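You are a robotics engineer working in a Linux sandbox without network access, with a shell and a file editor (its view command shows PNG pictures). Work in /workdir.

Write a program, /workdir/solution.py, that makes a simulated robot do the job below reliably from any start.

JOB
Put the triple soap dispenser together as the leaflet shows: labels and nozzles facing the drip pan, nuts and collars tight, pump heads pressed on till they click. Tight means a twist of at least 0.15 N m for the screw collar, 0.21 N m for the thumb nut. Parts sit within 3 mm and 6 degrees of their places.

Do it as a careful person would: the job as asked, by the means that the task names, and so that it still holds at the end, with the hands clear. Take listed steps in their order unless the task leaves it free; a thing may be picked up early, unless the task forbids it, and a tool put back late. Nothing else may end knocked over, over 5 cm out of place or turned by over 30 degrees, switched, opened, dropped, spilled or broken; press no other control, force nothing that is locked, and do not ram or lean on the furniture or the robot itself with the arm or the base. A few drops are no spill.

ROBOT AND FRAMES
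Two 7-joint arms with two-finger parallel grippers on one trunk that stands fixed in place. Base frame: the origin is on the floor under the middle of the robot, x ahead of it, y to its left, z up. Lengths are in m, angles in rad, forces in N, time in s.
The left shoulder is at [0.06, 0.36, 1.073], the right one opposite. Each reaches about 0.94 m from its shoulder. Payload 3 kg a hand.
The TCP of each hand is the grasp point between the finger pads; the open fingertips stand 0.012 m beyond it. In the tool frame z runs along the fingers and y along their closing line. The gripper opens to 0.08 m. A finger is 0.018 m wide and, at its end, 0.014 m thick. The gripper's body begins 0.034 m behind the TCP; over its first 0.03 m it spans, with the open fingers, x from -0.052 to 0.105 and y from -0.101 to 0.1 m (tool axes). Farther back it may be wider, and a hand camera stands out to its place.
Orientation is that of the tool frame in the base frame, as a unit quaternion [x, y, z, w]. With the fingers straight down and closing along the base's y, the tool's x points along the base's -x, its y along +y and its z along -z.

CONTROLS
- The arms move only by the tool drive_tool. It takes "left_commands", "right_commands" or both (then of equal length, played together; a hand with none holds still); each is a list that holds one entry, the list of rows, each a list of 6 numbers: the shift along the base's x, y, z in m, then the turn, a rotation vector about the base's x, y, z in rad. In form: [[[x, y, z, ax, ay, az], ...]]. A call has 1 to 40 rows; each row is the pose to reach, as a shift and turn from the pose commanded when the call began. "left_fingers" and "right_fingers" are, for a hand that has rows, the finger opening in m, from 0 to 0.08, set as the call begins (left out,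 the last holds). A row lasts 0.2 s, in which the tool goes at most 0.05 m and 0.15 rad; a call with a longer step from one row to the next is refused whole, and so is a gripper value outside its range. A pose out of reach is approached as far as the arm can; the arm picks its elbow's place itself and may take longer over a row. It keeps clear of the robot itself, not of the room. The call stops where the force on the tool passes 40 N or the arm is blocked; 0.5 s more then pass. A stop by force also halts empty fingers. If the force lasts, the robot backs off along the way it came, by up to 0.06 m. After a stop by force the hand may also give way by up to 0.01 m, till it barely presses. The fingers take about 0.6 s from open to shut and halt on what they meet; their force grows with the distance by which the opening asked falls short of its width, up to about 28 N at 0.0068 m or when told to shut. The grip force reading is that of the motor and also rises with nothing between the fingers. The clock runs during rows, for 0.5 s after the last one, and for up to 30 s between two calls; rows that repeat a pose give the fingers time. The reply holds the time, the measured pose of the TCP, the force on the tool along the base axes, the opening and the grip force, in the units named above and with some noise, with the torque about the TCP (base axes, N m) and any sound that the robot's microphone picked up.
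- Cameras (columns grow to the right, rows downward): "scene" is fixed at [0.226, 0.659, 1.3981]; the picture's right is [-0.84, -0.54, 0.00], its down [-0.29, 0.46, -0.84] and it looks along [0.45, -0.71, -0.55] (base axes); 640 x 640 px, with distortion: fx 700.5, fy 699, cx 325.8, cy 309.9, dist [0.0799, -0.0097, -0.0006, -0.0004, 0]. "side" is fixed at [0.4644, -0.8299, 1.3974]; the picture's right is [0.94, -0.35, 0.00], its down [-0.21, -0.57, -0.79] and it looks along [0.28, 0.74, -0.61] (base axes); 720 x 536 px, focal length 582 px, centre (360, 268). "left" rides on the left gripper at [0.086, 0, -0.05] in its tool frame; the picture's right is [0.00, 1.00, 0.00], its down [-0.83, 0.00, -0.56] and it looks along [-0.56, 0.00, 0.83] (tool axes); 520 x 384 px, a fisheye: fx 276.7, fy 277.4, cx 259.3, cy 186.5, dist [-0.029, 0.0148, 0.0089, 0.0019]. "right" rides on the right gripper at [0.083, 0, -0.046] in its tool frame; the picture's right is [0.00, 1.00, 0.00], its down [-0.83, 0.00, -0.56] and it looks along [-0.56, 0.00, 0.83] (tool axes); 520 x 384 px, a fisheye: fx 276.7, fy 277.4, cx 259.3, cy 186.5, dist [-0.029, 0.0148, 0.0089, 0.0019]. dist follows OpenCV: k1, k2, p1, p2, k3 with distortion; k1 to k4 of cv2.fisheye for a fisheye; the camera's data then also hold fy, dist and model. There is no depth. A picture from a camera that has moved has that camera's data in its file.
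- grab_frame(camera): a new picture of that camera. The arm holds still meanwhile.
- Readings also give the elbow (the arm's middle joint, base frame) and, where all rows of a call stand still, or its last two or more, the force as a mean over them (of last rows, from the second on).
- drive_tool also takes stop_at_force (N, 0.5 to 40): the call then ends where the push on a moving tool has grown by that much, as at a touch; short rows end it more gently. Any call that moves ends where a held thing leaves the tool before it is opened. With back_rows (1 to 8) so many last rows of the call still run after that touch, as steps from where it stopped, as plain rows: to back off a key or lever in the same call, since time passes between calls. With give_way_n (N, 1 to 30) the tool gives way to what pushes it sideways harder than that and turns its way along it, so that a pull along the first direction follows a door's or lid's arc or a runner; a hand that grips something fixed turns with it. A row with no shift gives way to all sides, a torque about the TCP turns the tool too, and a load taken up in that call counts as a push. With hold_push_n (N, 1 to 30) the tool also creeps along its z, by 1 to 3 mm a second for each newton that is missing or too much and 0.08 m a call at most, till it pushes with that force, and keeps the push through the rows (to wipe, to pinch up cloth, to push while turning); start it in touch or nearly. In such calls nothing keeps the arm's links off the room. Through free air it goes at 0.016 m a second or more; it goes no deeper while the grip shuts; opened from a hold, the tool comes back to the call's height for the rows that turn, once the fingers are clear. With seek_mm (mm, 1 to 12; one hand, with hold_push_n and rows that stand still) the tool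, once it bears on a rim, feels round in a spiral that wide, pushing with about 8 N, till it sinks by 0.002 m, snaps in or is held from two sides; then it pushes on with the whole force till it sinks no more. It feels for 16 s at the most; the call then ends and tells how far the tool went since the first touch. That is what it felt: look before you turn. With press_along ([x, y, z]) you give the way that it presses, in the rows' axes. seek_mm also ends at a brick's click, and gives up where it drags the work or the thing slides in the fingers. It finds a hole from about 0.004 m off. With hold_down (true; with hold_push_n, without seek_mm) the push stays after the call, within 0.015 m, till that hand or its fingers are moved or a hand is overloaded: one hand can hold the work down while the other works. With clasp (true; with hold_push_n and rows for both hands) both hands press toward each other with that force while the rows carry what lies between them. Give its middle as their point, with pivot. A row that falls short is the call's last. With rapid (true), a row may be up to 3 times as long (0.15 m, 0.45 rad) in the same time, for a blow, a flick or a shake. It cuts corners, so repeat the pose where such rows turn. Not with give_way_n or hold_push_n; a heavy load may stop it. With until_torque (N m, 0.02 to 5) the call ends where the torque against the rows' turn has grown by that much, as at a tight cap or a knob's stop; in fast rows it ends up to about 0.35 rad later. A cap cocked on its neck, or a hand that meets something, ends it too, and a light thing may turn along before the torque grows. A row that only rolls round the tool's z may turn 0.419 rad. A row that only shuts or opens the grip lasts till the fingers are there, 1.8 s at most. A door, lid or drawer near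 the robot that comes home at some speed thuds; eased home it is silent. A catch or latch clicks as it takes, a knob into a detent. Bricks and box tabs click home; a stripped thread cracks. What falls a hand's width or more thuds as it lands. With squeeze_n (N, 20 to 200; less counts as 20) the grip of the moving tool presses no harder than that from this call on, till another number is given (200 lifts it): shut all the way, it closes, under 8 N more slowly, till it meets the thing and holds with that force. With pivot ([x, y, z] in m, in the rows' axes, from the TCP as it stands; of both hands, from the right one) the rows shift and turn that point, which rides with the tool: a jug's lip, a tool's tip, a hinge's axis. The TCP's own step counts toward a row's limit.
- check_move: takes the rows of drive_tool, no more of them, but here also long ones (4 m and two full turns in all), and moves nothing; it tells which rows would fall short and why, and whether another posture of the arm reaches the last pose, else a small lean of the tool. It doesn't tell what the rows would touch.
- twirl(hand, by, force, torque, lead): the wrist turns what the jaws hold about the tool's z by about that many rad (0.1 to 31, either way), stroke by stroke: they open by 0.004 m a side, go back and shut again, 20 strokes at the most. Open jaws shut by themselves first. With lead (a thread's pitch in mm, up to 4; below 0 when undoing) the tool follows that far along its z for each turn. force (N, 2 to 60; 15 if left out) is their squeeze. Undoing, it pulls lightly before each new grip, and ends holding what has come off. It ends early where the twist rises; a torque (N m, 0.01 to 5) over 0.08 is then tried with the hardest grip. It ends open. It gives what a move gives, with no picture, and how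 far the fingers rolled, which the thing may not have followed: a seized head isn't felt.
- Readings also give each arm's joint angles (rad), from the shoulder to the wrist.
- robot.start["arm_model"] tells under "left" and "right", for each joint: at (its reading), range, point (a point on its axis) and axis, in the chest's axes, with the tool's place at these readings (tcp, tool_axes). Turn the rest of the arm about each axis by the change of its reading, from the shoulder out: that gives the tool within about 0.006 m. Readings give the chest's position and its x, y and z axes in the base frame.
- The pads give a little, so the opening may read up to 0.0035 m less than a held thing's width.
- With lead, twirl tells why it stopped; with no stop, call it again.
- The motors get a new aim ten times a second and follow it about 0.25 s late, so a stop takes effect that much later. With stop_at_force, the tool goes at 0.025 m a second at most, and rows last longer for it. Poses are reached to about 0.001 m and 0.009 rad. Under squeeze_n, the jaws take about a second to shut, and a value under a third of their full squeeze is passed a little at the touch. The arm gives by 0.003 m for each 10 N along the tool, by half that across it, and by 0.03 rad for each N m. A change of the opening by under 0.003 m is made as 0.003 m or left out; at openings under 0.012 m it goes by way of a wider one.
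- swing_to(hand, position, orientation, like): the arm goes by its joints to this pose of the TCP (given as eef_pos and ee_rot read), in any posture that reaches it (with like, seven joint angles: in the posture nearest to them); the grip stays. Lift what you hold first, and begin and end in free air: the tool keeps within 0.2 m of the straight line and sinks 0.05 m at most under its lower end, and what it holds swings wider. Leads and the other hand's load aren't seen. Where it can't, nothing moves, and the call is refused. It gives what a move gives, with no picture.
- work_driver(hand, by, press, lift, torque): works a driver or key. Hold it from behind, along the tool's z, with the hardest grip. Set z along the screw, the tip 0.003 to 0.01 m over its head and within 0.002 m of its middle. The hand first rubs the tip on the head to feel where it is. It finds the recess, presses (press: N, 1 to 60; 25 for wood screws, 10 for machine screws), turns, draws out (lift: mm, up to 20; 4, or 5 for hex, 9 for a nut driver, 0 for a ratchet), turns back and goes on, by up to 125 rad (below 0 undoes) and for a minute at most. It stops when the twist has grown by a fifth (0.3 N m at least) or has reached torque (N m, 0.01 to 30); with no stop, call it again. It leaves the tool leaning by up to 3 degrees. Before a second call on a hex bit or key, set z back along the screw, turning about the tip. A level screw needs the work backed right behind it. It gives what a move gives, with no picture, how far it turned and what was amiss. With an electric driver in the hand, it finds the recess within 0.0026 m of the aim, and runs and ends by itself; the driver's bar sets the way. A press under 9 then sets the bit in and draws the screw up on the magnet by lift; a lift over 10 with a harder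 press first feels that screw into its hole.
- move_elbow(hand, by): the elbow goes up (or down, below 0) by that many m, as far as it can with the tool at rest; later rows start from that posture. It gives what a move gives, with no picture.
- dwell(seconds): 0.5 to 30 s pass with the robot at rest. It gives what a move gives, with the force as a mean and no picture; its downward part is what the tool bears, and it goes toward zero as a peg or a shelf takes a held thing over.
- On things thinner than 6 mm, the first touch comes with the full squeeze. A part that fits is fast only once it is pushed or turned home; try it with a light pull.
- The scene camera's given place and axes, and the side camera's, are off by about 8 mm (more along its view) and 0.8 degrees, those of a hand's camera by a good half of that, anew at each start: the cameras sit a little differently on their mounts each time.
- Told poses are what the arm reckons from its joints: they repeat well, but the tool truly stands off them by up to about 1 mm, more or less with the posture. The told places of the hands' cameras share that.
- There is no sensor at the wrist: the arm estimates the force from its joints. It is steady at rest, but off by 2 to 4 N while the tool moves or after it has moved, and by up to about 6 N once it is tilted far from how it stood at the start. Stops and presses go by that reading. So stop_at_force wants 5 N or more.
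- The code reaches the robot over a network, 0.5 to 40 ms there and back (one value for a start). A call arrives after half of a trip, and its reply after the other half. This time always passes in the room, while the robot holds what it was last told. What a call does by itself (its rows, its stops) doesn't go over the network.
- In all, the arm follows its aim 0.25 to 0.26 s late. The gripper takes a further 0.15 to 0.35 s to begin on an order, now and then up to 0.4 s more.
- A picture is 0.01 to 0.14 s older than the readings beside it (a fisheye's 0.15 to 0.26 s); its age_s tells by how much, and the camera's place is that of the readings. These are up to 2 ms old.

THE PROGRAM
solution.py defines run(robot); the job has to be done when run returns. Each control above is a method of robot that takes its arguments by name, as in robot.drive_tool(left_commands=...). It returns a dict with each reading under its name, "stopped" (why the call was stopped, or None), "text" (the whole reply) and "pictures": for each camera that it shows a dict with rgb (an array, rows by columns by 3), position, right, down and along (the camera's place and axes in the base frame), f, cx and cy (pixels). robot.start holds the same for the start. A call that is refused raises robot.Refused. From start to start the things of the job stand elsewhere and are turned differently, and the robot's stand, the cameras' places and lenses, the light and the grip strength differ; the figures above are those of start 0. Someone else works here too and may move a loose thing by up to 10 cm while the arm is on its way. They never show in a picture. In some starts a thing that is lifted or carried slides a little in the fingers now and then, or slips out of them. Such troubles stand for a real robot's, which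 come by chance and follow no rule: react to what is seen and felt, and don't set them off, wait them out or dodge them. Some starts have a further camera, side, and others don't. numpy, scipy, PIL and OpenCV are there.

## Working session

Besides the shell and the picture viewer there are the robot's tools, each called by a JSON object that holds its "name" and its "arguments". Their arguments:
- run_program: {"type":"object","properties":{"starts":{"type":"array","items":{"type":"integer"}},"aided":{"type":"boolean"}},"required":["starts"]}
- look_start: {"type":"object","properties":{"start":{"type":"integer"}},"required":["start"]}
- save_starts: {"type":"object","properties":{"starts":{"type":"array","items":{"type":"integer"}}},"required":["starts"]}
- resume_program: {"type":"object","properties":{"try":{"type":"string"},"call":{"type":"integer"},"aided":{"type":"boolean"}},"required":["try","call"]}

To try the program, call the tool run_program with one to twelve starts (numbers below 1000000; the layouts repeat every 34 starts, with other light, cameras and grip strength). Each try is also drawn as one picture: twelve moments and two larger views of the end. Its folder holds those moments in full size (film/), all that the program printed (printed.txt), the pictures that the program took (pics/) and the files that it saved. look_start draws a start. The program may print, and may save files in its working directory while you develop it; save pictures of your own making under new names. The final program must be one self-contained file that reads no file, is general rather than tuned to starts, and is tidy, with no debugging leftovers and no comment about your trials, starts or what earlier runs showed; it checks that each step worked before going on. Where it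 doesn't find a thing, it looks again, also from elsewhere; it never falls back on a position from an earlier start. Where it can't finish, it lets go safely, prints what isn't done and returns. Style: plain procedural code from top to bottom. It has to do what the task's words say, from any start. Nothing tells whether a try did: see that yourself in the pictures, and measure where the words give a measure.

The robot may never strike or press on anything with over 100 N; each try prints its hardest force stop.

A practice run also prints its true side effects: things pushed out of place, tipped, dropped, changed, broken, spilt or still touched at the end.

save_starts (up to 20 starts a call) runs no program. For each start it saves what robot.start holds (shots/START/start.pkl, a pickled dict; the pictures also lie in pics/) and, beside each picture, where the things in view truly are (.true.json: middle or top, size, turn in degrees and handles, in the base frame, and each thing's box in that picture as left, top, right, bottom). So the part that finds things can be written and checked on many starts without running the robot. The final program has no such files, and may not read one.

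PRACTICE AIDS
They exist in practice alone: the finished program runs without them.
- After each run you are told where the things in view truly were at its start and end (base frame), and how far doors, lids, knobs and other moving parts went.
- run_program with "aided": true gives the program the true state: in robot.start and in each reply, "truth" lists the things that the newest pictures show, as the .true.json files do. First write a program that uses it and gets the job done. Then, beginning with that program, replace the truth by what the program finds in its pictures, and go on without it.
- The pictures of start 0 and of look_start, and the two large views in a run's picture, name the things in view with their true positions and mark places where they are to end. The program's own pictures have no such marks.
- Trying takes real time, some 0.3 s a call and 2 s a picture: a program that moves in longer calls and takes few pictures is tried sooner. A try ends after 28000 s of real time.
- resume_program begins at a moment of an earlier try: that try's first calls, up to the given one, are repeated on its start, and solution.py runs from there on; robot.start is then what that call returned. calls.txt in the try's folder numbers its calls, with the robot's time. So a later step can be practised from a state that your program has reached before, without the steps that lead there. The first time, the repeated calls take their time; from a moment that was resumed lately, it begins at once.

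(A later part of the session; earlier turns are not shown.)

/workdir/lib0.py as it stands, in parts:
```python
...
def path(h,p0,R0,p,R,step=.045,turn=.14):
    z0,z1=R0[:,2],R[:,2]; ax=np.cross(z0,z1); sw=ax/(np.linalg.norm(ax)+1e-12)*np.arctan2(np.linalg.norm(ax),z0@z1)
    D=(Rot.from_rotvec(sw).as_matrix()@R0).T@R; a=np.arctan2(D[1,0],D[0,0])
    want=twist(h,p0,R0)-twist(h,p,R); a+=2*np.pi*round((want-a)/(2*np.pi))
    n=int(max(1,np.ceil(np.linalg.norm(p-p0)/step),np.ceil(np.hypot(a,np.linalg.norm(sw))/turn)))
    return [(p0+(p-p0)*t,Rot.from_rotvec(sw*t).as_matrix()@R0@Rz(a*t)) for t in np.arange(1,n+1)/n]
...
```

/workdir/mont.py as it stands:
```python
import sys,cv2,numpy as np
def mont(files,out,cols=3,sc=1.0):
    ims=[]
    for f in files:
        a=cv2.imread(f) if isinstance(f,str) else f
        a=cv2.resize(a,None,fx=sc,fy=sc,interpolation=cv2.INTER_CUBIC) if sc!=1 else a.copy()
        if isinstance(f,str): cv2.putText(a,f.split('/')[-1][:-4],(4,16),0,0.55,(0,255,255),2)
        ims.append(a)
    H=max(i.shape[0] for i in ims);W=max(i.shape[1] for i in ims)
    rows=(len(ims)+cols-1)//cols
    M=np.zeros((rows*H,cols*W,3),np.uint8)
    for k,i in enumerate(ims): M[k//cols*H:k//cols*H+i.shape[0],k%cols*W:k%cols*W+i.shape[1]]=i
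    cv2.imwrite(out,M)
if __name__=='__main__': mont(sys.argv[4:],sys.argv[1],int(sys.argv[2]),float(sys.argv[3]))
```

{"name": "run_program", "arguments": {"starts": [240,241,242,243,244,245,246,247,248,249,250,251]}}

```text
start 240: the program ran to its end; ended at 1053 s after 675 calls; force stops 0; side effects: none; picture: runs/039_start240/film.png
truly, at the start (base frame, m): shampoo flask middle [0.839, 0.448, 0.764], turned -93.0 degrees; dip tube pump middle [0.654, -0.223, 0.818], turned -90.0 degrees; conditioner flask middle [0.773, 0.442, 0.764], turned -23.0 degrees; dip tube pump middle [0.72, -0.223, 0.818], turned -90.0 degrees; body wash flask middle [0.85, 0.218, 0.807], turned 0.0 degrees; dip tube pump middle [0.786, -0.223, 0.818], turned -90.0 degrees; lock bar middle [0.848, 0.0, 0.764], turned -90.0 degrees; drip pan middle [0.58, 0.121, 0.758], turned -90.0 degrees; drip grate middle [0.605, -0.114, 0.773], turned -90.0 degrees; screw collar middle [0.651, 0.25, 0.757], turned 28.0 degrees; pump head middle [0.621, -0.273, 0.759], turned -89.0 degrees; screw collar middle [0.761, 0.299, 0.757], turned -37.0 degrees; pump head middle [0.697, -0.292, 0.759], turned 176.0 degrees; screw collar middle [0.82, 0.315, 0.757], turned -90.0 degrees; pump head middle [0.81, -0.29, 0.759], turned -90.0 degrees; thumb nut middle [0.638, -0.343, 0.757], turned 170.0 degrees
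truly, at the end (base frame, m): shampoo flask middle [0.839, 0.448, 0.764], turned -93.0 degrees; dip tube pump middle [0.654, -0.223, 0.818], turned -90.0 degrees; conditioner flask middle [0.626, -0.464, 0.764], turned -13.0 degrees; dip tube pump middle [0.72, -0.223, 0.818], turned -90.0 degrees; body wash flask middle [0.765, -0.07, 0.819], turned -92.0 degrees; dip tube pump middle [0.786, -0.223, 0.818], turned -90.0 degrees; lock bar middle [0.602, -0.1, 0.762], turned 82.0 degrees; drip pan middle [0.702, -0.001, 0.77], turned -90.0 degrees; drip grate middle [0.702, 0.0, 0.779], turned -91.0 degrees; screw collar middle [0.651, 0.25, 0.757], turned 28.0 degrees; pump head middle [0.621, -0.273, 0.759], turned -89.0 degrees; screw collar middle [0.761, 0.299, 0.757], turned -37.0 degrees; pump head middle [0.697, -0.292, 0.759], turned 176.0 degrees; screw collar middle [0.82, 0.315, 0.757], turned -90.0 degrees; pump head middle [0.81, -0.29, 0.759], turned -90.0 degrees; thumb nut middle [0.638, -0.343, 0.757], turned 170.0 degrees
Stopped because the conditioner is not where it was. Not done: shampoo, conditioner, bar, collar, collar, collar, pump, pump, pump, head, head, head, nut, nut.

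start 241: the program ran to its end; ended at 2836 s after 1288 calls; force stops 0; side effects: none; picture: runs/039_start241/film.png
truly, at the start (base frame, m): shampoo flask middle [0.733, -0.002, 0.807], turned -39.0 degrees; dip tube pump middle [0.654, -0.423, 0.818], turned -90.0 degrees; conditioner flask middle [0.856, 0.021, 0.807], turned -35.0 degrees; dip tube pump middle [0.72, -0.423, 0.818], turned -90.0 degrees; body wash flask middle [0.696, 0.251, 0.764], turned 157.0 degrees; dip tube pump middle [0.786, -0.423, 0.818], turned -90.0 degrees; lock bar middle [0.848, -0.2, 0.764], turned -90.0 degrees; drip pan middle [0.605, -0.1, 0.758], turned -90.0 degrees; drip grate middle [0.605, -0.314, 0.773], turned -90.0 degrees; screw collar middle [0.648, 0.121, 0.757], turned -57.0 degrees; pump head middle [0.63, -0.49, 0.759], turned -90.0 degrees; screw collar middle [0.736, 0.088, 0.757], turned -36.0 degrees; pump head middle [0.72, -0.49, 0.759], turned -90.0 degrees; screw collar middle [0.815, 0.124, 0.757], turned -162.0 degrees; pump head middle [0.639, -0.548, 0.759], turned -40.0 degrees; thumb nut middle [0.72, -0.55, 0.757], turned -90.0 degrees
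truly, at the end (base frame, m): shampoo flask middle [0.764, -0.129, 0.819], turned -90.0 degrees; dip tube pump middle [0.763, -0.13, 0.842], turned 108.0 degrees; conditioner flask middle [0.764, -0.2, 0.819], turned -91.0 degrees; dip tube pump middle [0.764, -0.199, 0.842], turned 163.0 degrees; body wash flask middle [0.764, -0.27, 0.819], turned -90.0 degrees; dip tube pump middle [0.765, -0.27, 0.842], turned -168.0 degrees; lock bar middle [0.765, -0.201, 0.856], turned 90.0 degrees; drip pan middle [0.702, -0.2, 0.77], turned -90.0 degrees; drip grate middle [0.701, -0.2, 0.779], turned 90.0 degrees; screw collar middle [0.764, -0.27, 0.873], turned -70.0 degrees; pump head middle [0.656, -0.465, 0.761], turned 8.0 degrees; screw collar middle [0.764, -0.2, 0.873], turned -124.0 degrees; pump head middle [0.744, -0.199, 0.905], turned -90.0 degrees; screw collar middle [0.764, -0.129, 0.873], turned 139.0 degrees; pump head middle [0.743, -0.13, 0.905], turned -90.0 degrees; thumb nut middle [0.764, -0.07, 0.868], turned 161.0 degrees
Stopped because there is no way to move the head. Not done: head.

start 242: the program ran to its end; ended at 2125 s after 1056 calls; force stops 0; side effects: none; picture: runs/039_start242/film.png
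truly, at the start (base frame, m): shampoo flask middle [0.62, 0.509, 0.764], turned -171.0 degrees; dip tube pump middle [0.654, -0.173, 0.818], turned -90.0 degrees; conditioner flask middle [0.849, 0.276, 0.807], turned 60.0 degrees; dip tube pump middle [0.72, -0.173, 0.818], turned -90.0 degrees; body wash flask middle [0.814, 0.467, 0.801], turned 25.0 degrees; dip tube pump middle [0.786, -0.173, 0.818], turned -90.0 degrees; lock bar middle [0.848, 0.05, 0.764], turned -90.0 degrees; drip pan middle [0.554, 0.175, 0.757], turned -96.0 degrees; drip grate middle [0.605, -0.064, 0.773], turned -90.0 degrees; screw collar middle [0.7, 0.315, 0.757], turned 58.0 degrees; pump head middle [0.629, -0.301, 0.759], turned -134.0 degrees; screw collar middle [0.733, 0.404, 0.757], turned -64.0 degrees; pump head middle [0.71, -0.228, 0.759], turned 83.0 degrees; screw collar middle [0.82, 0.365, 0.757], turned -90.0 degrees; pump head middle [0.81, -0.24, 0.759], turned -90.0 degrees; thumb nut middle [0.689, -0.303, 0.757], turned 3.0 degrees
truly, at the end (base frame, m): shampoo flask middle [0.765, 0.12, 0.819], turned -91.0 degrees; dip tube pump middle [0.764, 0.119, 0.842], turned -137.0 degrees; conditioner flask middle [0.765, 0.05, 0.819], turned -91.0 degrees; dip tube pump middle [0.764, 0.05, 0.842], turned 135.0 degrees; body wash flask middle [0.764, -0.019, 0.819], turned -91.0 degrees; dip tube pump middle [0.764, -0.019, 0.842], turned -166.0 degrees; lock bar middle [0.765, 0.05, 0.856], turned -90.0 degrees; drip pan middle [0.703, 0.05, 0.77], turned -90.0 degrees; drip grate middle [0.703, 0.05, 0.779], turned -90.0 degrees; screw collar middle [0.765, 0.12, 0.873], turned -83.0 degrees; pump head middle [0.744, 0.119, 0.905], turned -89.0 degrees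; screw collar middle [0.765, 0.05, 0.873], turned 135.0 degrees; pump head middle [0.744, -0.019, 0.905], turned -90.0 degrees; screw collar middle [0.764, -0.019, 0.873], turned -57.0 degrees; pump head middle [0.744, 0.051, 0.905], turned -93.0 degrees; thumb nut middle [0.765, 0.18, 0.868], turned 21.0 degrees

start 243: the program ran to its end; ended at 1903 s after 945 calls; force stops 0; side effects: none; picture: runs/039_start243/film.png
truly, at the start (base frame, m): shampoo flask middle [0.826, 0.198, 0.807], turned -112.0 degrees; dip tube pump middle [0.654, -0.223, 0.818], turned -90.0 degrees; conditioner flask middle [0.635, 0.225, 0.807], turned -96.0 degrees; dip tube pump middle [0.72, -0.223, 0.818], turned -90.0 degrees; body wash flask middle [0.728, 0.225, 0.807], turned -87.0 degrees; dip tube pump middle [0.786, -0.223, 0.818], turned -90.0 degrees; lock bar middle [0.848, 0.0, 0.764], turned -90.0 degrees; drip pan middle [0.605, 0.1, 0.758], turned -90.0 degrees; drip grate middle [0.605, -0.114, 0.773], turned -90.0 degrees; screw collar middle [0.692, 0.347, 0.757], turned 172.0 degrees; pump head middle [0.63, -0.29, 0.759], turned -90.0 degrees; screw collar middle [0.75, 0.293, 0.757], turned -157.0 degrees; pump head middle [0.72, -0.29, 0.759], turned -90.0 degrees; screw collar middle [0.817, 0.366, 0.757], turned -100.0 degrees; pump head middle [0.66, -0.353, 0.759], turned 169.0 degrees; thumb nut middle [0.81, -0.289, 0.757], turned -141.0 degrees
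truly, at the end (base frame, m): shampoo flask middle [0.764, 0.07, 0.819], turned -91.0 degrees; dip tube pump middle [0.764, 0.07, 0.842], turned 135.0 degrees; conditioner flask middle [0.765, -0.001, 0.819], turned -90.0 degrees; dip tube pump middle [0.766, -0.001, 0.842], turned -164.0 degrees; body wash flask middle [0.765, -0.07, 0.819], turned -91.0 degrees; dip tube pump middle [0.764, -0.071, 0.842], turned -168.0 degrees; lock bar middle [0.765, -0.001, 0.856], turned 90.0 degrees; drip pan middle [0.702, -0.001, 0.77], turned -90.0 degrees; drip grate middle [0.704, 0.001, 0.779], turned -90.0 degrees; screw collar middle [0.764, 0.07, 0.873], turned 140.0 degrees; pump head middle [0.744, -0.07, 0.905], turned -91.0 degrees; screw collar middle [0.765, -0.001, 0.873], turned 140.0 degrees; pump head middle [0.746, 0.0, 0.905], turned -92.0 degrees; screw collar middle [0.765, -0.07, 0.873], turned 170.0 degrees; pump head middle [0.744, 0.071, 0.905], turned -91.0 degrees; thumb nut middle [0.765, 0.13, 0.868], turned 137.0 degrees

start 244: the program ran to its end; ended at 2116 s after 1030 calls; force stops 0; side effects: none; picture: runs/039_start244/film.png
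truly, at the start (base frame, m): shampoo flask middle [0.709, 0.44, 0.764], turned -128.0 degrees; dip tube pump middle [0.654, -0.223, 0.818], turned -90.0 degrees; conditioner flask middle [0.635, 0.225, 0.807], turned -96.0 degrees; dip tube pump middle [0.72, -0.223, 0.818], turned -90.0 degrees; body wash flask middle [0.716, 0.203, 0.807], turned 54.0 degrees; dip tube pump middle [0.786, -0.223, 0.818], turned -90.0 degrees; lock bar middle [0.848, 0.0, 0.764], turned -90.0 degrees; drip pan middle [0.605, 0.1, 0.758], turned -90.0 degrees; drip grate middle [0.605, -0.114, 0.773], turned -90.0 degrees; screw collar middle [0.65, 0.305, 0.757], turned -72.0 degrees; pump head middle [0.63, -0.29, 0.759], turned -90.0 degrees; screw collar middle [0.822, 0.245, 0.757], turned 137.0 degrees; pump head middle [0.709, -0.296, 0.759], turned 75.0 degrees; screw collar middle [0.82, 0.315, 0.757], turned -90.0 degrees; pump head middle [0.81, -0.29, 0.759], turned -90.0 degrees; thumb nut middle [0.717, -0.372, 0.757], turned -18.0 degrees
truly, at the end (base frame, m): shampoo flask middle [0.763, 0.07, 0.819], turned -91.0 degrees; dip tube pump middle [0.764, 0.07, 0.842], turned 132.0 degrees; conditioner flask middle [0.764, 0.0, 0.819], turned -91.0 degrees; dip tube pump middle [0.764, 0.0, 0.842], turned -171.0 degrees; body wash flask middle [0.764, -0.07, 0.819], turned -91.0 degrees; dip tube pump middle [0.764, -0.07, 0.842], turned -177.0 degrees; lock bar middle [0.764, 0.001, 0.856], turned 90.0 degrees; drip pan middle [0.701, 0.0, 0.77], turned -90.0 degrees; drip grate middle [0.701, -0.001, 0.779], turned -90.0 degrees; screw collar middle [0.763, 0.07, 0.873], turned 174.0 degrees; pump head middle [0.743, 0.001, 0.905], turned -92.0 degrees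; screw collar middle [0.764, -0.07, 0.873], turned 32.0 degrees; pump head middle [0.744, -0.071, 0.905], turned -88.0 degrees; screw collar middle [0.764, 0.0, 0.873], turned -154.0 degrees; pump head middle [0.744, 0.071, 0.905], turned -92.0 degrees; thumb nut middle [0.763, 0.13, 0.868], turned -139.0 degrees

start 245: the program ran to its end; ended at 2012 s after 956 calls; force stops 0; side effects: none; picture: runs/039_start245/film.png
truly, at the start (base frame, m): shampoo flask middle [0.798, 0.089, 0.807], turned 2.0 degrees; dip tube pump middle [0.654, -0.323, 0.818], turned -90.0 degrees; conditioner flask middle [0.666, 0.359, 0.764], turned 100.0 degrees; dip tube pump middle [0.72, -0.323, 0.818], turned -90.0 degrees; body wash flask middle [0.728, 0.125, 0.807], turned -87.0 degrees; dip tube pump middle [0.786, -0.323, 0.818], turned -90.0 degrees; lock bar middle [0.848, -0.1, 0.764], turned -90.0 degrees; drip pan middle [0.605, 0.0, 0.758], turned -90.0 degrees; drip grate middle [0.605, -0.214, 0.773], turned -90.0 degrees; screw collar middle [0.64, 0.153, 0.757], turned -169.0 degrees; pump head middle [0.63, -0.39, 0.759], turned -90.0 degrees; screw collar middle [0.763, 0.227, 0.757], turned 30.0 degrees; pump head middle [0.72, -0.39, 0.759], turned -90.0 degrees; screw collar middle [0.82, 0.215, 0.757], turned -90.0 degrees; pump head middle [0.81, -0.39, 0.759], turned -90.0 degrees; thumb nut middle [0.63, -0.449, 0.757], turned 69.0 degrees
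truly, at the end (base frame, m): shampoo flask middle [0.765, -0.03, 0.819], turned -91.0 degrees; dip tube pump middle [0.765, -0.03, 0.842], turned -159.0 degrees; conditioner flask middle [0.765, -0.1, 0.819], turned -91.0 degrees; dip tube pump middle [0.764, -0.1, 0.842], turned -155.0 degrees; body wash flask middle [0.765, -0.17, 0.819], turned -91.0 degrees; dip tube pump middle [0.764, -0.17, 0.842], turned -165.0 degrees; lock bar middle [0.765, -0.099, 0.856], turned 90.0 degrees; drip pan middle [0.704, -0.1, 0.77], turned -90.0 degrees; drip grate middle [0.703, -0.1, 0.779], turned 90.0 degrees; screw collar middle [0.765, -0.17, 0.873], turned -46.0 degrees; pump head middle [0.744, -0.169, 0.905], turned -92.0 degrees; screw collar middle [0.765, -0.03, 0.873], turned -123.0 degrees; pump head middle [0.744, -0.1, 0.905], turned -91.0 degrees; screw collar middle [0.765, -0.1, 0.873], turned -113.0 degrees; pump head middle [0.745, -0.03, 0.905], turned -91.0 degrees; thumb nut middle [0.765, 0.03, 0.868], turned 144.0 degrees

start 246: the program ran to its end; ended at 2110 s after 1088 calls; force stops 1, the hardest at 40 N; side effects: none; picture: runs/039_start246/film.png
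truly, at the start (base frame, m): shampoo flask middle [0.82, 0.125, 0.807], turned -86.0 degrees; dip tube pump middle [0.654, -0.323, 0.818], turned -90.0 degrees; conditioner flask middle [0.737, 0.354, 0.764], turned -173.0 degrees; dip tube pump middle [0.72, -0.323, 0.818], turned -90.0 degrees; body wash flask middle [0.728, 0.125, 0.807], turned -87.0 degrees; dip tube pump middle [0.786, -0.323, 0.818], turned -90.0 degrees; lock bar middle [0.848, -0.1, 0.764], turned -90.0 degrees; drip pan middle [0.564, 0.126, 0.758], turned -93.0 degrees; drip grate middle [0.605, -0.214, 0.773], turned -90.0 degrees; screw collar middle [0.669, 0.246, 0.757], turned 89.0 degrees; pump head middle [0.63, -0.39, 0.759], turned -90.0 degrees; screw collar middle [0.658, 0.148, 0.757], turned 18.0 degrees; pump head middle [0.816, -0.365, 0.759], turned -87.0 degrees; screw collar middle [0.811, 0.185, 0.757], turned -98.0 degrees; pump head middle [0.737, -0.473, 0.759], turned -13.0 degrees; thumb nut middle [0.8, -0.464, 0.758], turned 180.0 degrees
truly, at the end (base frame, m): shampoo flask middle [0.765, -0.029, 0.819], turned -91.0 degrees; dip tube pump middle [0.764, -0.029, 0.842], turned -156.0 degrees; conditioner flask middle [0.765, -0.099, 0.819], turned -91.0 degrees; dip tube pump middle [0.766, -0.099, 0.842], turned 119.0 degrees; body wash flask middle [0.765, -0.169, 0.819], turned -91.0 degrees; dip tube pump middle [0.765, -0.169, 0.842], turned -166.0 degrees; lock bar middle [0.766, -0.099, 0.856], turned 90.0 degrees; drip pan middle [0.704, -0.101, 0.77], turned -90.0 degrees; drip grate middle [0.704, -0.099, 0.779], turned 90.0 degrees; screw collar middle [0.765, -0.029, 0.873], turned 89.0 degrees; pump head middle [0.745, -0.098, 0.905],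 turned -92.0 degrees; screw collar middle [0.765, -0.169, 0.873], turned -153.0 degrees; pump head middle [0.745, -0.168, 0.905], turned -92.0 degrees; screw collar middle [0.765, -0.099, 0.873], turned -97.0 degrees; pump head middle [0.744, -0.029, 0.905], turned -92.0 degrees; thumb nut middle [0.765, -0.229, 0.868], turned 162.0 degrees

start 247: the program ran to its end; ended at 1990 s after 1002 calls; force stops 0; side effects: none; picture: runs/039_start247/film.png
truly, at the start (base frame, m): shampoo flask middle [0.816, 0.455, 0.798], turned 39.0 degrees; dip tube pump middle [0.654, -0.223, 0.818], turned -90.0 degrees; conditioner flask middle [0.764, 0.21, 0.807], turned -165.0 degrees; dip tube pump middle [0.72, -0.223, 0.818], turned -90.0 degrees; body wash flask middle [0.667, 0.412, 0.798], turned -3.0 degrees; dip tube pump middle [0.786, -0.223, 0.818], turned -90.0 degrees; lock bar middle [0.848, 0.0, 0.764], turned -90.0 degrees; drip pan middle [0.605, 0.1, 0.758], turned -90.0 degrees; drip grate middle [0.605, -0.114, 0.773], turned -90.0 degrees; screw collar middle [0.66, 0.315, 0.757], turned -90.0 degrees; pump head middle [0.63, -0.29, 0.759], turned -90.0 degrees; screw collar middle [0.711, 0.318, 0.757], turned -7.0 degrees; pump head middle [0.72, -0.29, 0.759], turned -90.0 degrees; screw collar middle [0.787, 0.299, 0.757], turned -2.0 degrees; pump head middle [0.81, -0.29, 0.759], turned -90.0 degrees; thumb nut middle [0.67, -0.352, 0.757], turned -9.0 degrees
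truly, at the end (base frame, m): shampoo flask middle [0.765, 0.07, 0.819], turned -92.0 degrees; dip tube pump middle [0.765, 0.07, 0.842], turned 132.0 degrees; conditioner flask middle [0.765, 0.0, 0.819], turned -91.0 degrees; dip tube pump middle [0.764, 0.0, 0.842], turned -169.0 degrees; body wash flask middle [0.764, -0.07, 0.819], turned -92.0 degrees; dip tube pump middle [0.764, -0.07, 0.842], turned -168.0 degrees; lock bar middle [0.764, -0.001, 0.856], turned 89.0 degrees; drip pan middle [0.703, 0.002, 0.77], turned -91.0 degrees; drip grate middle [0.703, 0.001, 0.779], turned -90.0 degrees; screw collar middle [0.765, 0.07, 0.873], turned 155.0 degrees; pump head middle [0.744, 0.002, 0.905], turned -93.0 degrees; screw collar middle [0.765, 0.0, 0.873], turned 77.0 degrees; pump head middle [0.745, 0.071, 0.905], turned -93.0 degrees; screw collar middle [0.764, -0.07, 0.873], turned -19.0 degrees; pump head middle [0.744, -0.069, 0.905], turned -93.0 degrees; thumb nut middle [0.764, -0.13, 0.868], turned 171.0 degrees

start 248: the program ran to its end; ended at 1991 s after 1021 calls; force stops 0; side effects: none; picture: runs/039_start248/film.png
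truly, at the start (base frame, m): shampoo flask middle [0.841, 0.461, 0.764], turned 10.0 degrees; dip tube pump middle [0.654, -0.223, 0.818], turned -90.0 degrees; conditioner flask middle [0.635, 0.225, 0.807], turned -96.0 degrees; dip tube pump middle [0.72, -0.223, 0.818], turned -90.0 degrees; body wash flask middle [0.715, 0.229, 0.807], turned 78.0 degrees; dip tube pump middle [0.786, -0.223, 0.818], turned -90.0 degrees; lock bar middle [0.848, 0.0, 0.764], turned -90.0 degrees; drip pan middle [0.605, 0.1, 0.758], turned -90.0 degrees; drip grate middle [0.605, -0.114, 0.773], turned -90.0 degrees; screw collar middle [0.673, 0.356, 0.757], turned 101.0 degrees; pump head middle [0.638, -0.34, 0.759], turned -179.0 degrees; screw collar middle [0.74, 0.315, 0.757], turned -90.0 degrees; pump head middle [0.72, -0.29, 0.759], turned -90.0 degrees; screw collar middle [0.8, 0.331, 0.757], turned -47.0 degrees; pump head middle [0.836, -0.326, 0.759], turned 121.0 degrees; thumb nut middle [0.689, -0.351, 0.757], turned 14.0 degrees
truly, at the end (base frame, m): shampoo flask middle [0.765, 0.07, 0.819], turned -91.0 degrees; dip tube pump middle [0.765, 0.07, 0.842], turned 166.0 degrees; conditioner flask middle [0.765, 0.0, 0.819], turned -91.0 degrees; dip tube pump middle [0.764, 0.001, 0.842], turned -165.0 degrees; body wash flask middle [0.765, -0.07, 0.819], turned -91.0 degrees; dip tube pump middle [0.765, -0.07, 0.842], turned 117.0 degrees; lock bar middle [0.766, -0.001, 0.856], turned 90.0 degrees; drip pan middle [0.703, 0.0, 0.77], turned -90.0 degrees; drip grate middle [0.703, 0.0, 0.779], turned -90.0 degrees; screw collar middle [0.765, 0.07, 0.873], turned 49.0 degrees; pump head middle [0.745, 0.071, 0.905], turned -91.0 degrees; screw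 collar middle [0.765, 0.0, 0.873], turned -61.0 degrees; pump head middle [0.745, -0.07, 0.905], turned -91.0 degrees; screw collar middle [0.765, -0.07, 0.873], turned 8.0 degrees; pump head middle [0.744, 0.002, 0.905], turned -93.0 degrees; thumb nut middle [0.765, 0.13, 0.868], turned -133.0 degrees

start 249: the program ran to its end; ended at 1921 s after 977 calls; force stops 0; side effects: none; picture: runs/039_start249/film.png
truly, at the start (base frame, m): shampoo flask middle [0.82, 0.362, 0.802], turned 136.0 degrees; dip tube pump middle [0.654, -0.273, 0.818], turned -90.0 degrees; conditioner flask middle [0.635, 0.175, 0.807], turned -96.0 degrees; dip tube pump middle [0.72, -0.273, 0.818], turned -90.0 degrees; body wash flask middle [0.713, 0.152, 0.807], turned -18.0 degrees; dip tube pump middle [0.786, -0.273, 0.818], turned -90.0 degrees; lock bar middle [0.848, -0.05, 0.764], turned -90.0 degrees; drip pan middle [0.605, 0.05, 0.758], turned -90.0 degrees; drip grate middle [0.605, -0.164, 0.773], turned -90.0 degrees; screw collar middle [0.731, 0.31, 0.757], turned -97.0 degrees; pump head middle [0.63, -0.34, 0.759], turned -90.0 degrees; screw collar middle [0.673, 0.319, 0.757], turned -88.0 degrees; pump head middle [0.72, -0.34, 0.759], turned -90.0 degrees; screw collar middle [0.783, 0.282, 0.757], turned 7.0 degrees; pump head middle [0.75, -0.423, 0.759], turned 4.0 degrees; thumb nut middle [0.669, -0.384, 0.757], turned 101.0 degrees
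truly, at the end (base frame, m): shampoo flask middle [0.764, 0.02, 0.819], turned -91.0 degrees; dip tube pump middle [0.764, 0.02, 0.842], turned -165.0 degrees; conditioner flask middle [0.764, -0.05, 0.819], turned -91.0 degrees; dip tube pump middle [0.764, -0.05, 0.842], turned -157.0 degrees; body wash flask middle [0.764, -0.12, 0.819], turned -91.0 degrees; dip tube pump middle [0.764, -0.119, 0.842], turned 117.0 degrees; lock bar middle [0.764, -0.049, 0.856], turned 90.0 degrees; drip pan middle [0.702, -0.049, 0.77], turned -90.0 degrees; drip grate middle [0.702, -0.049, 0.779], turned -90.0 degrees; screw collar middle [0.764, -0.05, 0.873], turned -5.0 degrees; pump head middle [0.744, -0.119, 0.905], turned -92.0 degrees; screw collar middle [0.764, 0.02, 0.873], turned 174.0 degrees; pump head middle [0.744, -0.049, 0.905], turned -94.0 degrees; screw collar middle [0.764, -0.12, 0.873], turned 23.0 degrees; pump head middle [0.744, 0.021, 0.905], turned -93.0 degrees; thumb nut middle [0.764, -0.18, 0.868], turned 88.0 degrees

start 250: the program ran to its end; ended at 1936 s after 977 calls; force stops 0; side effects: none; picture: runs/039_start250/film.png
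truly, at the start (base frame, m): shampoo flask middle [0.814, 0.191, 0.807], turned -78.0 degrees; dip tube pump middle [0.654, -0.223, 0.818], turned -90.0 degrees; conditioner flask middle [0.635, 0.225, 0.807], turned -96.0 degrees; dip tube pump middle [0.72, -0.223, 0.818], turned -90.0 degrees; body wash flask middle [0.722, 0.213, 0.807], turned -86.0 degrees; dip tube pump middle [0.786, -0.223, 0.818], turned -90.0 degrees; lock bar middle [0.848, 0.0, 0.764], turned -90.0 degrees; drip pan middle [0.605, 0.1, 0.758], turned -90.0 degrees; drip grate middle [0.605, -0.114, 0.773], turned -90.0 degrees; screw collar middle [0.652, 0.292, 0.757], turned 8.0 degrees; pump head middle [0.64, -0.36, 0.759], turned -155.0 degrees; screw collar middle [0.731, 0.364, 0.757], turned 161.0 degrees; pump head middle [0.72, -0.29, 0.759], turned -90.0 degrees; screw collar middle [0.809, 0.342, 0.757], turned 156.0 degrees; pump head middle [0.825, -0.378, 0.759], turned 4.0 degrees; thumb nut middle [0.642, -0.273, 0.757], turned -119.0 degrees
truly, at the end (base frame, m): shampoo flask middle [0.765, 0.07, 0.819], turned -91.0 degrees; dip tube pump middle [0.764, 0.071, 0.842], turned 135.0 degrees; conditioner flask middle [0.764, 0.0, 0.819], turned -92.0 degrees; dip tube pump middle [0.764, 0.0, 0.842], turned -165.0 degrees; body wash flask middle [0.764, -0.07, 0.819], turned -92.0 degrees; dip tube pump middle [0.764, -0.069, 0.842], turned -163.0 degrees; lock bar middle [0.765, 0.001, 0.856], turned 90.0 degrees; drip pan middle [0.702, 0.0, 0.77], turned -91.0 degrees; drip grate middle [0.702, 0.0, 0.779], turned -90.0 degrees; screw collar middle [0.765, 0.07, 0.873], turned -103.0 degrees; pump head middle [0.744, 0.001, 0.905], turned -92.0 degrees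; screw collar middle [0.764, 0.0, 0.873], turned 62.0 degrees; pump head middle [0.744, 0.071, 0.905], turned -91.0 degrees; screw collar middle [0.764, -0.07, 0.873], turned 119.0 degrees; pump head middle [0.744, -0.07, 0.905], turned -90.0 degrees; thumb nut middle [0.765, 0.13, 0.868], turned 171.0 degrees

start 251: the program ran to its end; ended at 2071 s after 1020 calls; force stops 0; side effects: none; picture: runs/039_start251/film.png
truly, at the start (base frame, m): shampoo flask middle [0.794, 0.213, 0.807], turned -70.0 degrees; dip tube pump middle [0.654, -0.223, 0.818], turned -90.0 degrees; conditioner flask middle [0.635, 0.225, 0.807], turned -96.0 degrees; dip tube pump middle [0.72, -0.223, 0.818], turned -90.0 degrees; body wash flask middle [0.787, 0.46, 0.764], turned 167.0 degrees; dip tube pump middle [0.786, -0.223, 0.818], turned -90.0 degrees; lock bar middle [0.848, 0.0, 0.764], turned -90.0 degrees; drip pan middle [0.568, 0.101, 0.758], turned -89.0 degrees; drip grate middle [0.605, -0.114, 0.773], turned -90.0 degrees; screw collar middle [0.657, 0.286, 0.757], turned 103.0 degrees; pump head middle [0.62, -0.33, 0.759], turned -55.0 degrees; screw collar middle [0.722, 0.267, 0.757], turned 115.0 degrees; pump head middle [0.72, -0.29, 0.759], turned -90.0 degrees; screw collar middle [0.795, 0.316, 0.757], turned -31.0 degrees; pump head middle [0.81, -0.29, 0.759], turned -90.0 degrees; thumb nut middle [0.689, -0.341, 0.757], turned 173.0 degrees
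truly, at the end (base frame, m): shampoo flask middle [0.765, 0.07, 0.819], turned -91.0 degrees; dip tube pump middle [0.764, 0.07, 0.842], turned 134.0 degrees; conditioner flask middle [0.764, 0.0, 0.819], turned -91.0 degrees; dip tube pump middle [0.765, -0.001, 0.842], turned -165.0 degrees; body wash flask middle [0.765, -0.07, 0.819], turned -91.0 degrees; dip tube pump middle [0.765, -0.07, 0.842], turned 112.0 degrees; lock bar middle [0.766, -0.001, 0.856], turned 90.0 degrees; drip pan middle [0.703, 0.002, 0.77], turned -90.0 degrees; drip grate middle [0.704, 0.003, 0.779], turned -90.0 degrees; screw collar middle [0.765, 0.07, 0.873], turned 15.0 degrees; pump head middle [0.744, 0.071, 0.905], turned -91.0 degrees; screw collar middle [0.764, 0.0, 0.873], turned 74.0 degrees; pump head middle [0.744, -0.001, 0.905], turned -90.0 degrees; screw collar middle [0.765, -0.07, 0.873], turned 35.0 degrees; pump head middle [0.745, -0.07, 0.905], turned -91.0 degrees; thumb nut middle [0.765, 0.13, 0.868], turned 28.0 degrees
```

```bash
cd /workdir && cmp solution.py v/final_039.py && ls runs/039_start240 runs/039_start240/pics | head -30; ls runs/039_start240/pics | wc -l; tail -n 150 runs/039_start240/calls.txt | cut -c1-150 | head -60; cat off.py | head -80; cat mkres.py
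```

```text
runs/039_start240:
calls.txt
film
film.png
pics
printed.txt
solution.py

runs/039_start240/pics:
000_left.json
000_left.png
000_right.json
000_right.png
000_scene.json
000_scene.png
000_side.json
000_side.png
004_left.json
004_left.png
008_left.json
008_left.png
012_left.json
012_left.png
015_left.json
015_left.png
019_left.json
019_left.png
024_left.json
024_left.png
028_left.json
244
526 831.4 s drive_tool
527 832.4 s dwell
528 832.4 s grab_frame
529 834.6 s drive_tool
530 835.7 s drive_tool
531 836.4 s drive_tool
532 838.1 s drive_tool
533 838.9 s drive_tool
534 839.9 s dwell
535 839.9 s grab_frame
536 841.3 s drive_tool
537 842.7 s drive_tool
538 844.6 s drive_tool
539 845.9 s drive_tool
540 846.9 s dwell
541 846.9 s grab_frame
542 851.8 s drive_tool
543 852.5 s drive_tool
544 857.1 s drive_tool
545 858.1 s dwell
546 858.1 s grab_frame
547 859.4 s drive_tool
548 861.2 s drive_tool
549 862.1 s drive_tool
550 863.6 s drive_tool
551 864.6 s dwell
552 864.6 s grab_frame
553 865.4 s drive_tool
554 869.7 s drive_tool
555 870.4 s drive_tool
556 871.4 s dwell
557 871.4 s grab_frame
558 872.1 s drive_tool
559 876.6 s drive_tool
560 879.1 s drive_tool
561 879.9 s drive_tool
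562 880.9 s dwell
563 880.9 s grab_frame
564 900.1 s drive_tool
565 902.6 s drive_tool
566 907.2 s drive_tool
567 908.2 s dwell
568 908.2 s grab_frame
569 909.1 s drive_tool
570 911.8 s drive_tool
571 912.8 s dwell
572 912.8 s grab_frame
573 914.8 s drive_tool
574 915.9 s drive_tool
575 916.7 s drive_tool
576 917.9 s drive_tool
577 918.6 s drive_tool
578 919.6 s dwell
579 919.6 s grab_frame
580 921.1 s drive_tool
581 922.5 s drive_tool
582 924.2 s drive_tool
583 925.5 s drive_tool
584 926.5 s dwell
585 926.5 s grab_frame
import os; os.path.exists('/workdir/v/o.png') and os.remove('/workdir/v/o.png')
import glob,json,os,pickle,time,sys
src=''.join(open(f).read() for f in sorted(glob.glob('/workdir/src/[a-y]_*.py')))
exec(compile(src,'src','exec'))
np.set_printoptions(suppress=True,linewidth=200,precision=4)
CAM={'left':np.array([.086,0,-.05]),'right':np.array([.083,0,-.046])}
RC=np.array([[0,1,0],[-.829,0,-.559],[-.559,0,.829]]).T
def loadview(f,width=.08):
    p=json.load(open(f[:-4]+'.json')); p['rgb']=cv2.imread(f)[:,:,::-1].copy(); h=f[:-4].split('_')[-1]
    v=make_view(h,p,None,width); R=v['told'][:3,:3]@RC.T; v['tool']=pose(v['told'][:3,3]-R@CAM[h],R); v['name']=f
    return v
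def survey(s):
    return {h:[loadview(f) for f in sorted(glob.glob(f'runs/014_start{s}/pics/*{h}.png'))[1:]] for h in HANDS}
STARTS=[0,2,3,4,11,14,16,19,24,25,28,32]
def truth(s):
    T={}
    for f in glob.glob(f'shots/{s%34}/pics/*.true.json'):
        for t in json.load(open(f))['things']: T[(t['name'],tuple(t['centre']))]=t
    return list(T.values())
def y0of(s): return [t for t in truth(s) if t['name']=='lock bar'][0]['centre'][1]
def draw(view,things,others=(),sc=3,crop=None,found=False):
    a=cv2.resize(view['rgb'][:,:,::-1],None,fx=sc,fy=sc,interpolation=cv2.INTER_CUBIC); allp=[]
    for t in things:
        eye=camera_pose(view)[:3,3]; sp=max(.001,.008*np.linalg.norm(eye-t['pose'][:3,3]))
        S=edge_samples(t['kind'],apply(np.linalg.inv(t['pose']),eye),sp); P=apply(t['pose'],S[:,:3]); P=P[visible(view,P,[*things,*others])]
        uv=(project(view,P)+.5)*sc-.5; allp.append(uv)
        for q in uv: cv2.circle(a,(int(round(q[0])),int(round(q[1]))),1 if sc>2 else 0,(0,0,255),-1)
    if crop:
        c=allp[0].mean(0) if len(allp[0]) else (0,0); a=cv2.getRectSubPix(a,(crop,crop),(float(round(c[0])),float(round(c[1]))))
    return a
state['mount']={h:np.zeros(6) for h in HANDS}
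from mont import mont
KIND={'flask':'flask','pump':'pump','bar':'bar','pan':'pan','grate':'grate','collar':'collar','head':'head','nut':'nut'}
MID={'flask':(0,0,.058),'pump':(0,0,-.035),'bar':(0,0,.003),'pan':(0,0,.009),'grate':(0,0,.014),'collar':(0,0,.0085),'head':(-.02,0,.01),'nut':(0,0,.0085)}
def true_thing(t,dy=np.zeros(3)):
    k=t['name'].split()[-1]; R=turn(UP,np.radians(t['yaw']+90))
    return dict(kind=k,name=t['name'].replace(' flask','') if k=='flask' else k,pose=pose(np.array(t['centre'])-R@MID[k]+dy,R),tilt=t['tilt'])
def setup(s):
    C=pickle.load(open('v/cal2.pkl','rb'))
    for h in HANDS: state['mount'][h]=C[s,h][1]
    return {h:dict(kind='station',pose=C[s,h][2]) for h in HANDS}
def runviews(run):
    V=pickle.load(open(f'runs/{run}/views.pkl','rb')); out={}
    F=sorted((f for f in glob.glob(f"runs/{run}/pics/*.png") if not os.path.basename(f).startswith('000_')),key=lambda f:int(os.path.basename(f).split('_')[0]))
    if len(F)!=len(V): print('pics',len(F),'views',len(V))
    for e,f in zip(V,F): out[e['n']]=(f,e)
    return out
def at(run,n):
    """loads the state and the view of call n"""
    f,e=runviews(run)[n]; v={k:x for k,x in e['view'].items() if k not in('classes','tones')}
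    v['rgb']=cv2.imread(f)[:,:,::-1].copy(); v['smooth']=cv2.GaussianBlur(np.sqrt(np.asarray(v['rgb'],np.float32)+10),(0,0),.7)
    state.update(pickle.loads(e['state'])); return v,e['truth']
def note(*a): print(*a)
def against_truth(p): return ''
_at=at
def at(run,n):
    r=_at(run,n); state.setdefault('leeway',1.0); [(p.setdefault('haunts',[]),p.setdefault('fallen',False)) for p in state['parts']]; state.setdefault('tangled',False)
    if 'station' in state:
        st=state.pop('station'); state['mat']=dict(kind='mat',pose=st['pose']); state['base']=dict(kind='base',pose=st['pose'].copy())
        for p in state['parts']: p['mounted']=p['done']=p['seat'] is not None
    return r
"""mkres.py RUN n,n,.. [extra.py]: builds solution.py that restores the pickled state at those looks when resumed there"""
import sys,pickle,base64,zlib,os
run=sys.argv[1]; V={e['n']:e for e in pickle.load(open(f'runs/{run}/views.pkl','rb'))}
T={int(l.split()[0]):float(l.split()[1]) for l in open(f'runs/{run}/calls.txt') if l[0].isdigit()}
S={n:(T[n],V[n]['state']) for n in map(int,sys.argv[2].split(','))}
open('res.py','w').write("_RESUME=_pickle.loads(__import__('zlib').decompress(__import__('base64').b64decode(%r)))\n"%base64.b64encode(zlib.compress(pickle.dumps(S))).decode()+(open(sys.argv[3]).read() if len(sys.argv)>3 else ''))
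os.system('./mk.sh res.py')
```

View /workdir/runs/039_start240/film.png

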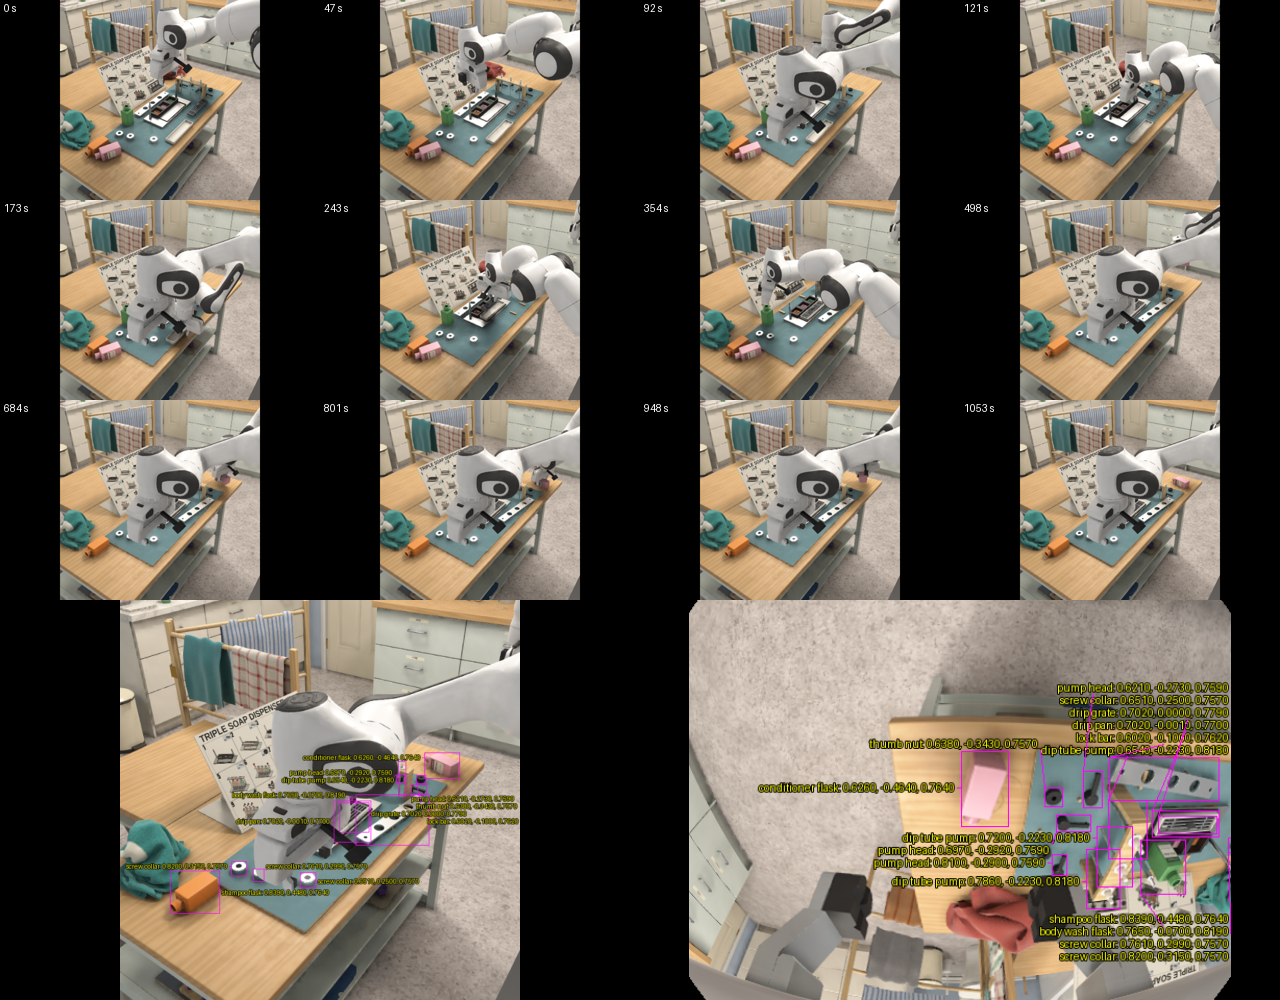

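```bash
cd /workdir && cat mont.py; python - <<'EOF'
import glob,os,cv2,numpy as np
F=sorted(glob.glob('runs/039_start240/pics/*.png'),key=lambda f:int(os.path.basename(f).split('_')[0]))
T={int(l.split()[0]):float(l.split()[1]) for l in open('runs/039_start240/calls.txt') if l[0].isdigit()}
F=[f for f in F if T.get(int(os.path.basename(f).split('_')[0]),0)>380]
print(len(F))
ims=[]
for f in F[:48]:
    a=cv2.resize(cv2.imread(f),(260,192),interpolation=cv2.INTER_AREA); n=os.path.basename(f)[:-4]
    cv2.putText(a,n+' %.0f'%T[int(n.split('_')[0])],(3,14),0,.5,(0,0,255),2); ims.append(a)
while len(ims)%6: ims.append(ims[0]*0)
cv2.imwrite('v/o.png',np.vstack([np.hstack(ims[i:i+6]) for i in range(0,len(ims),6)]))
EOF
```

```text
import sys,cv2,numpy as np
def mont(files,out,cols=3,sc=1.0):
    ims=[]
    for f in files:
        a=cv2.imread(f) if isinstance(f,str) else f
        a=cv2.resize(a,None,fx=sc,fy=sc,interpolation=cv2.INTER_CUBIC) if sc!=1 else a.copy()
        if isinstance(f,str): cv2.putText(a,f.split('/')[-1][:-4],(4,16),0,0.55,(0,255,255),2)
        ims.append(a)
    H=max(i.shape[0] for i in ims);W=max(i.shape[1] for i in ims)
    rows=(len(ims)+cols-1)//cols
    M=np.zeros((rows*H,cols*W,3),np.uint8)
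    for k,i in enumerate(ims): M[k//cols*H:k//cols*H+i.shape[0],k%cols*W:k%cols*W+i.shape[1]]=i
    cv2.imwrite(out,M)
if __name__=='__main__': mont(sys.argv[4:],sys.argv[1],int(sys.argv[2]),float(sys.argv[3]))
77
```

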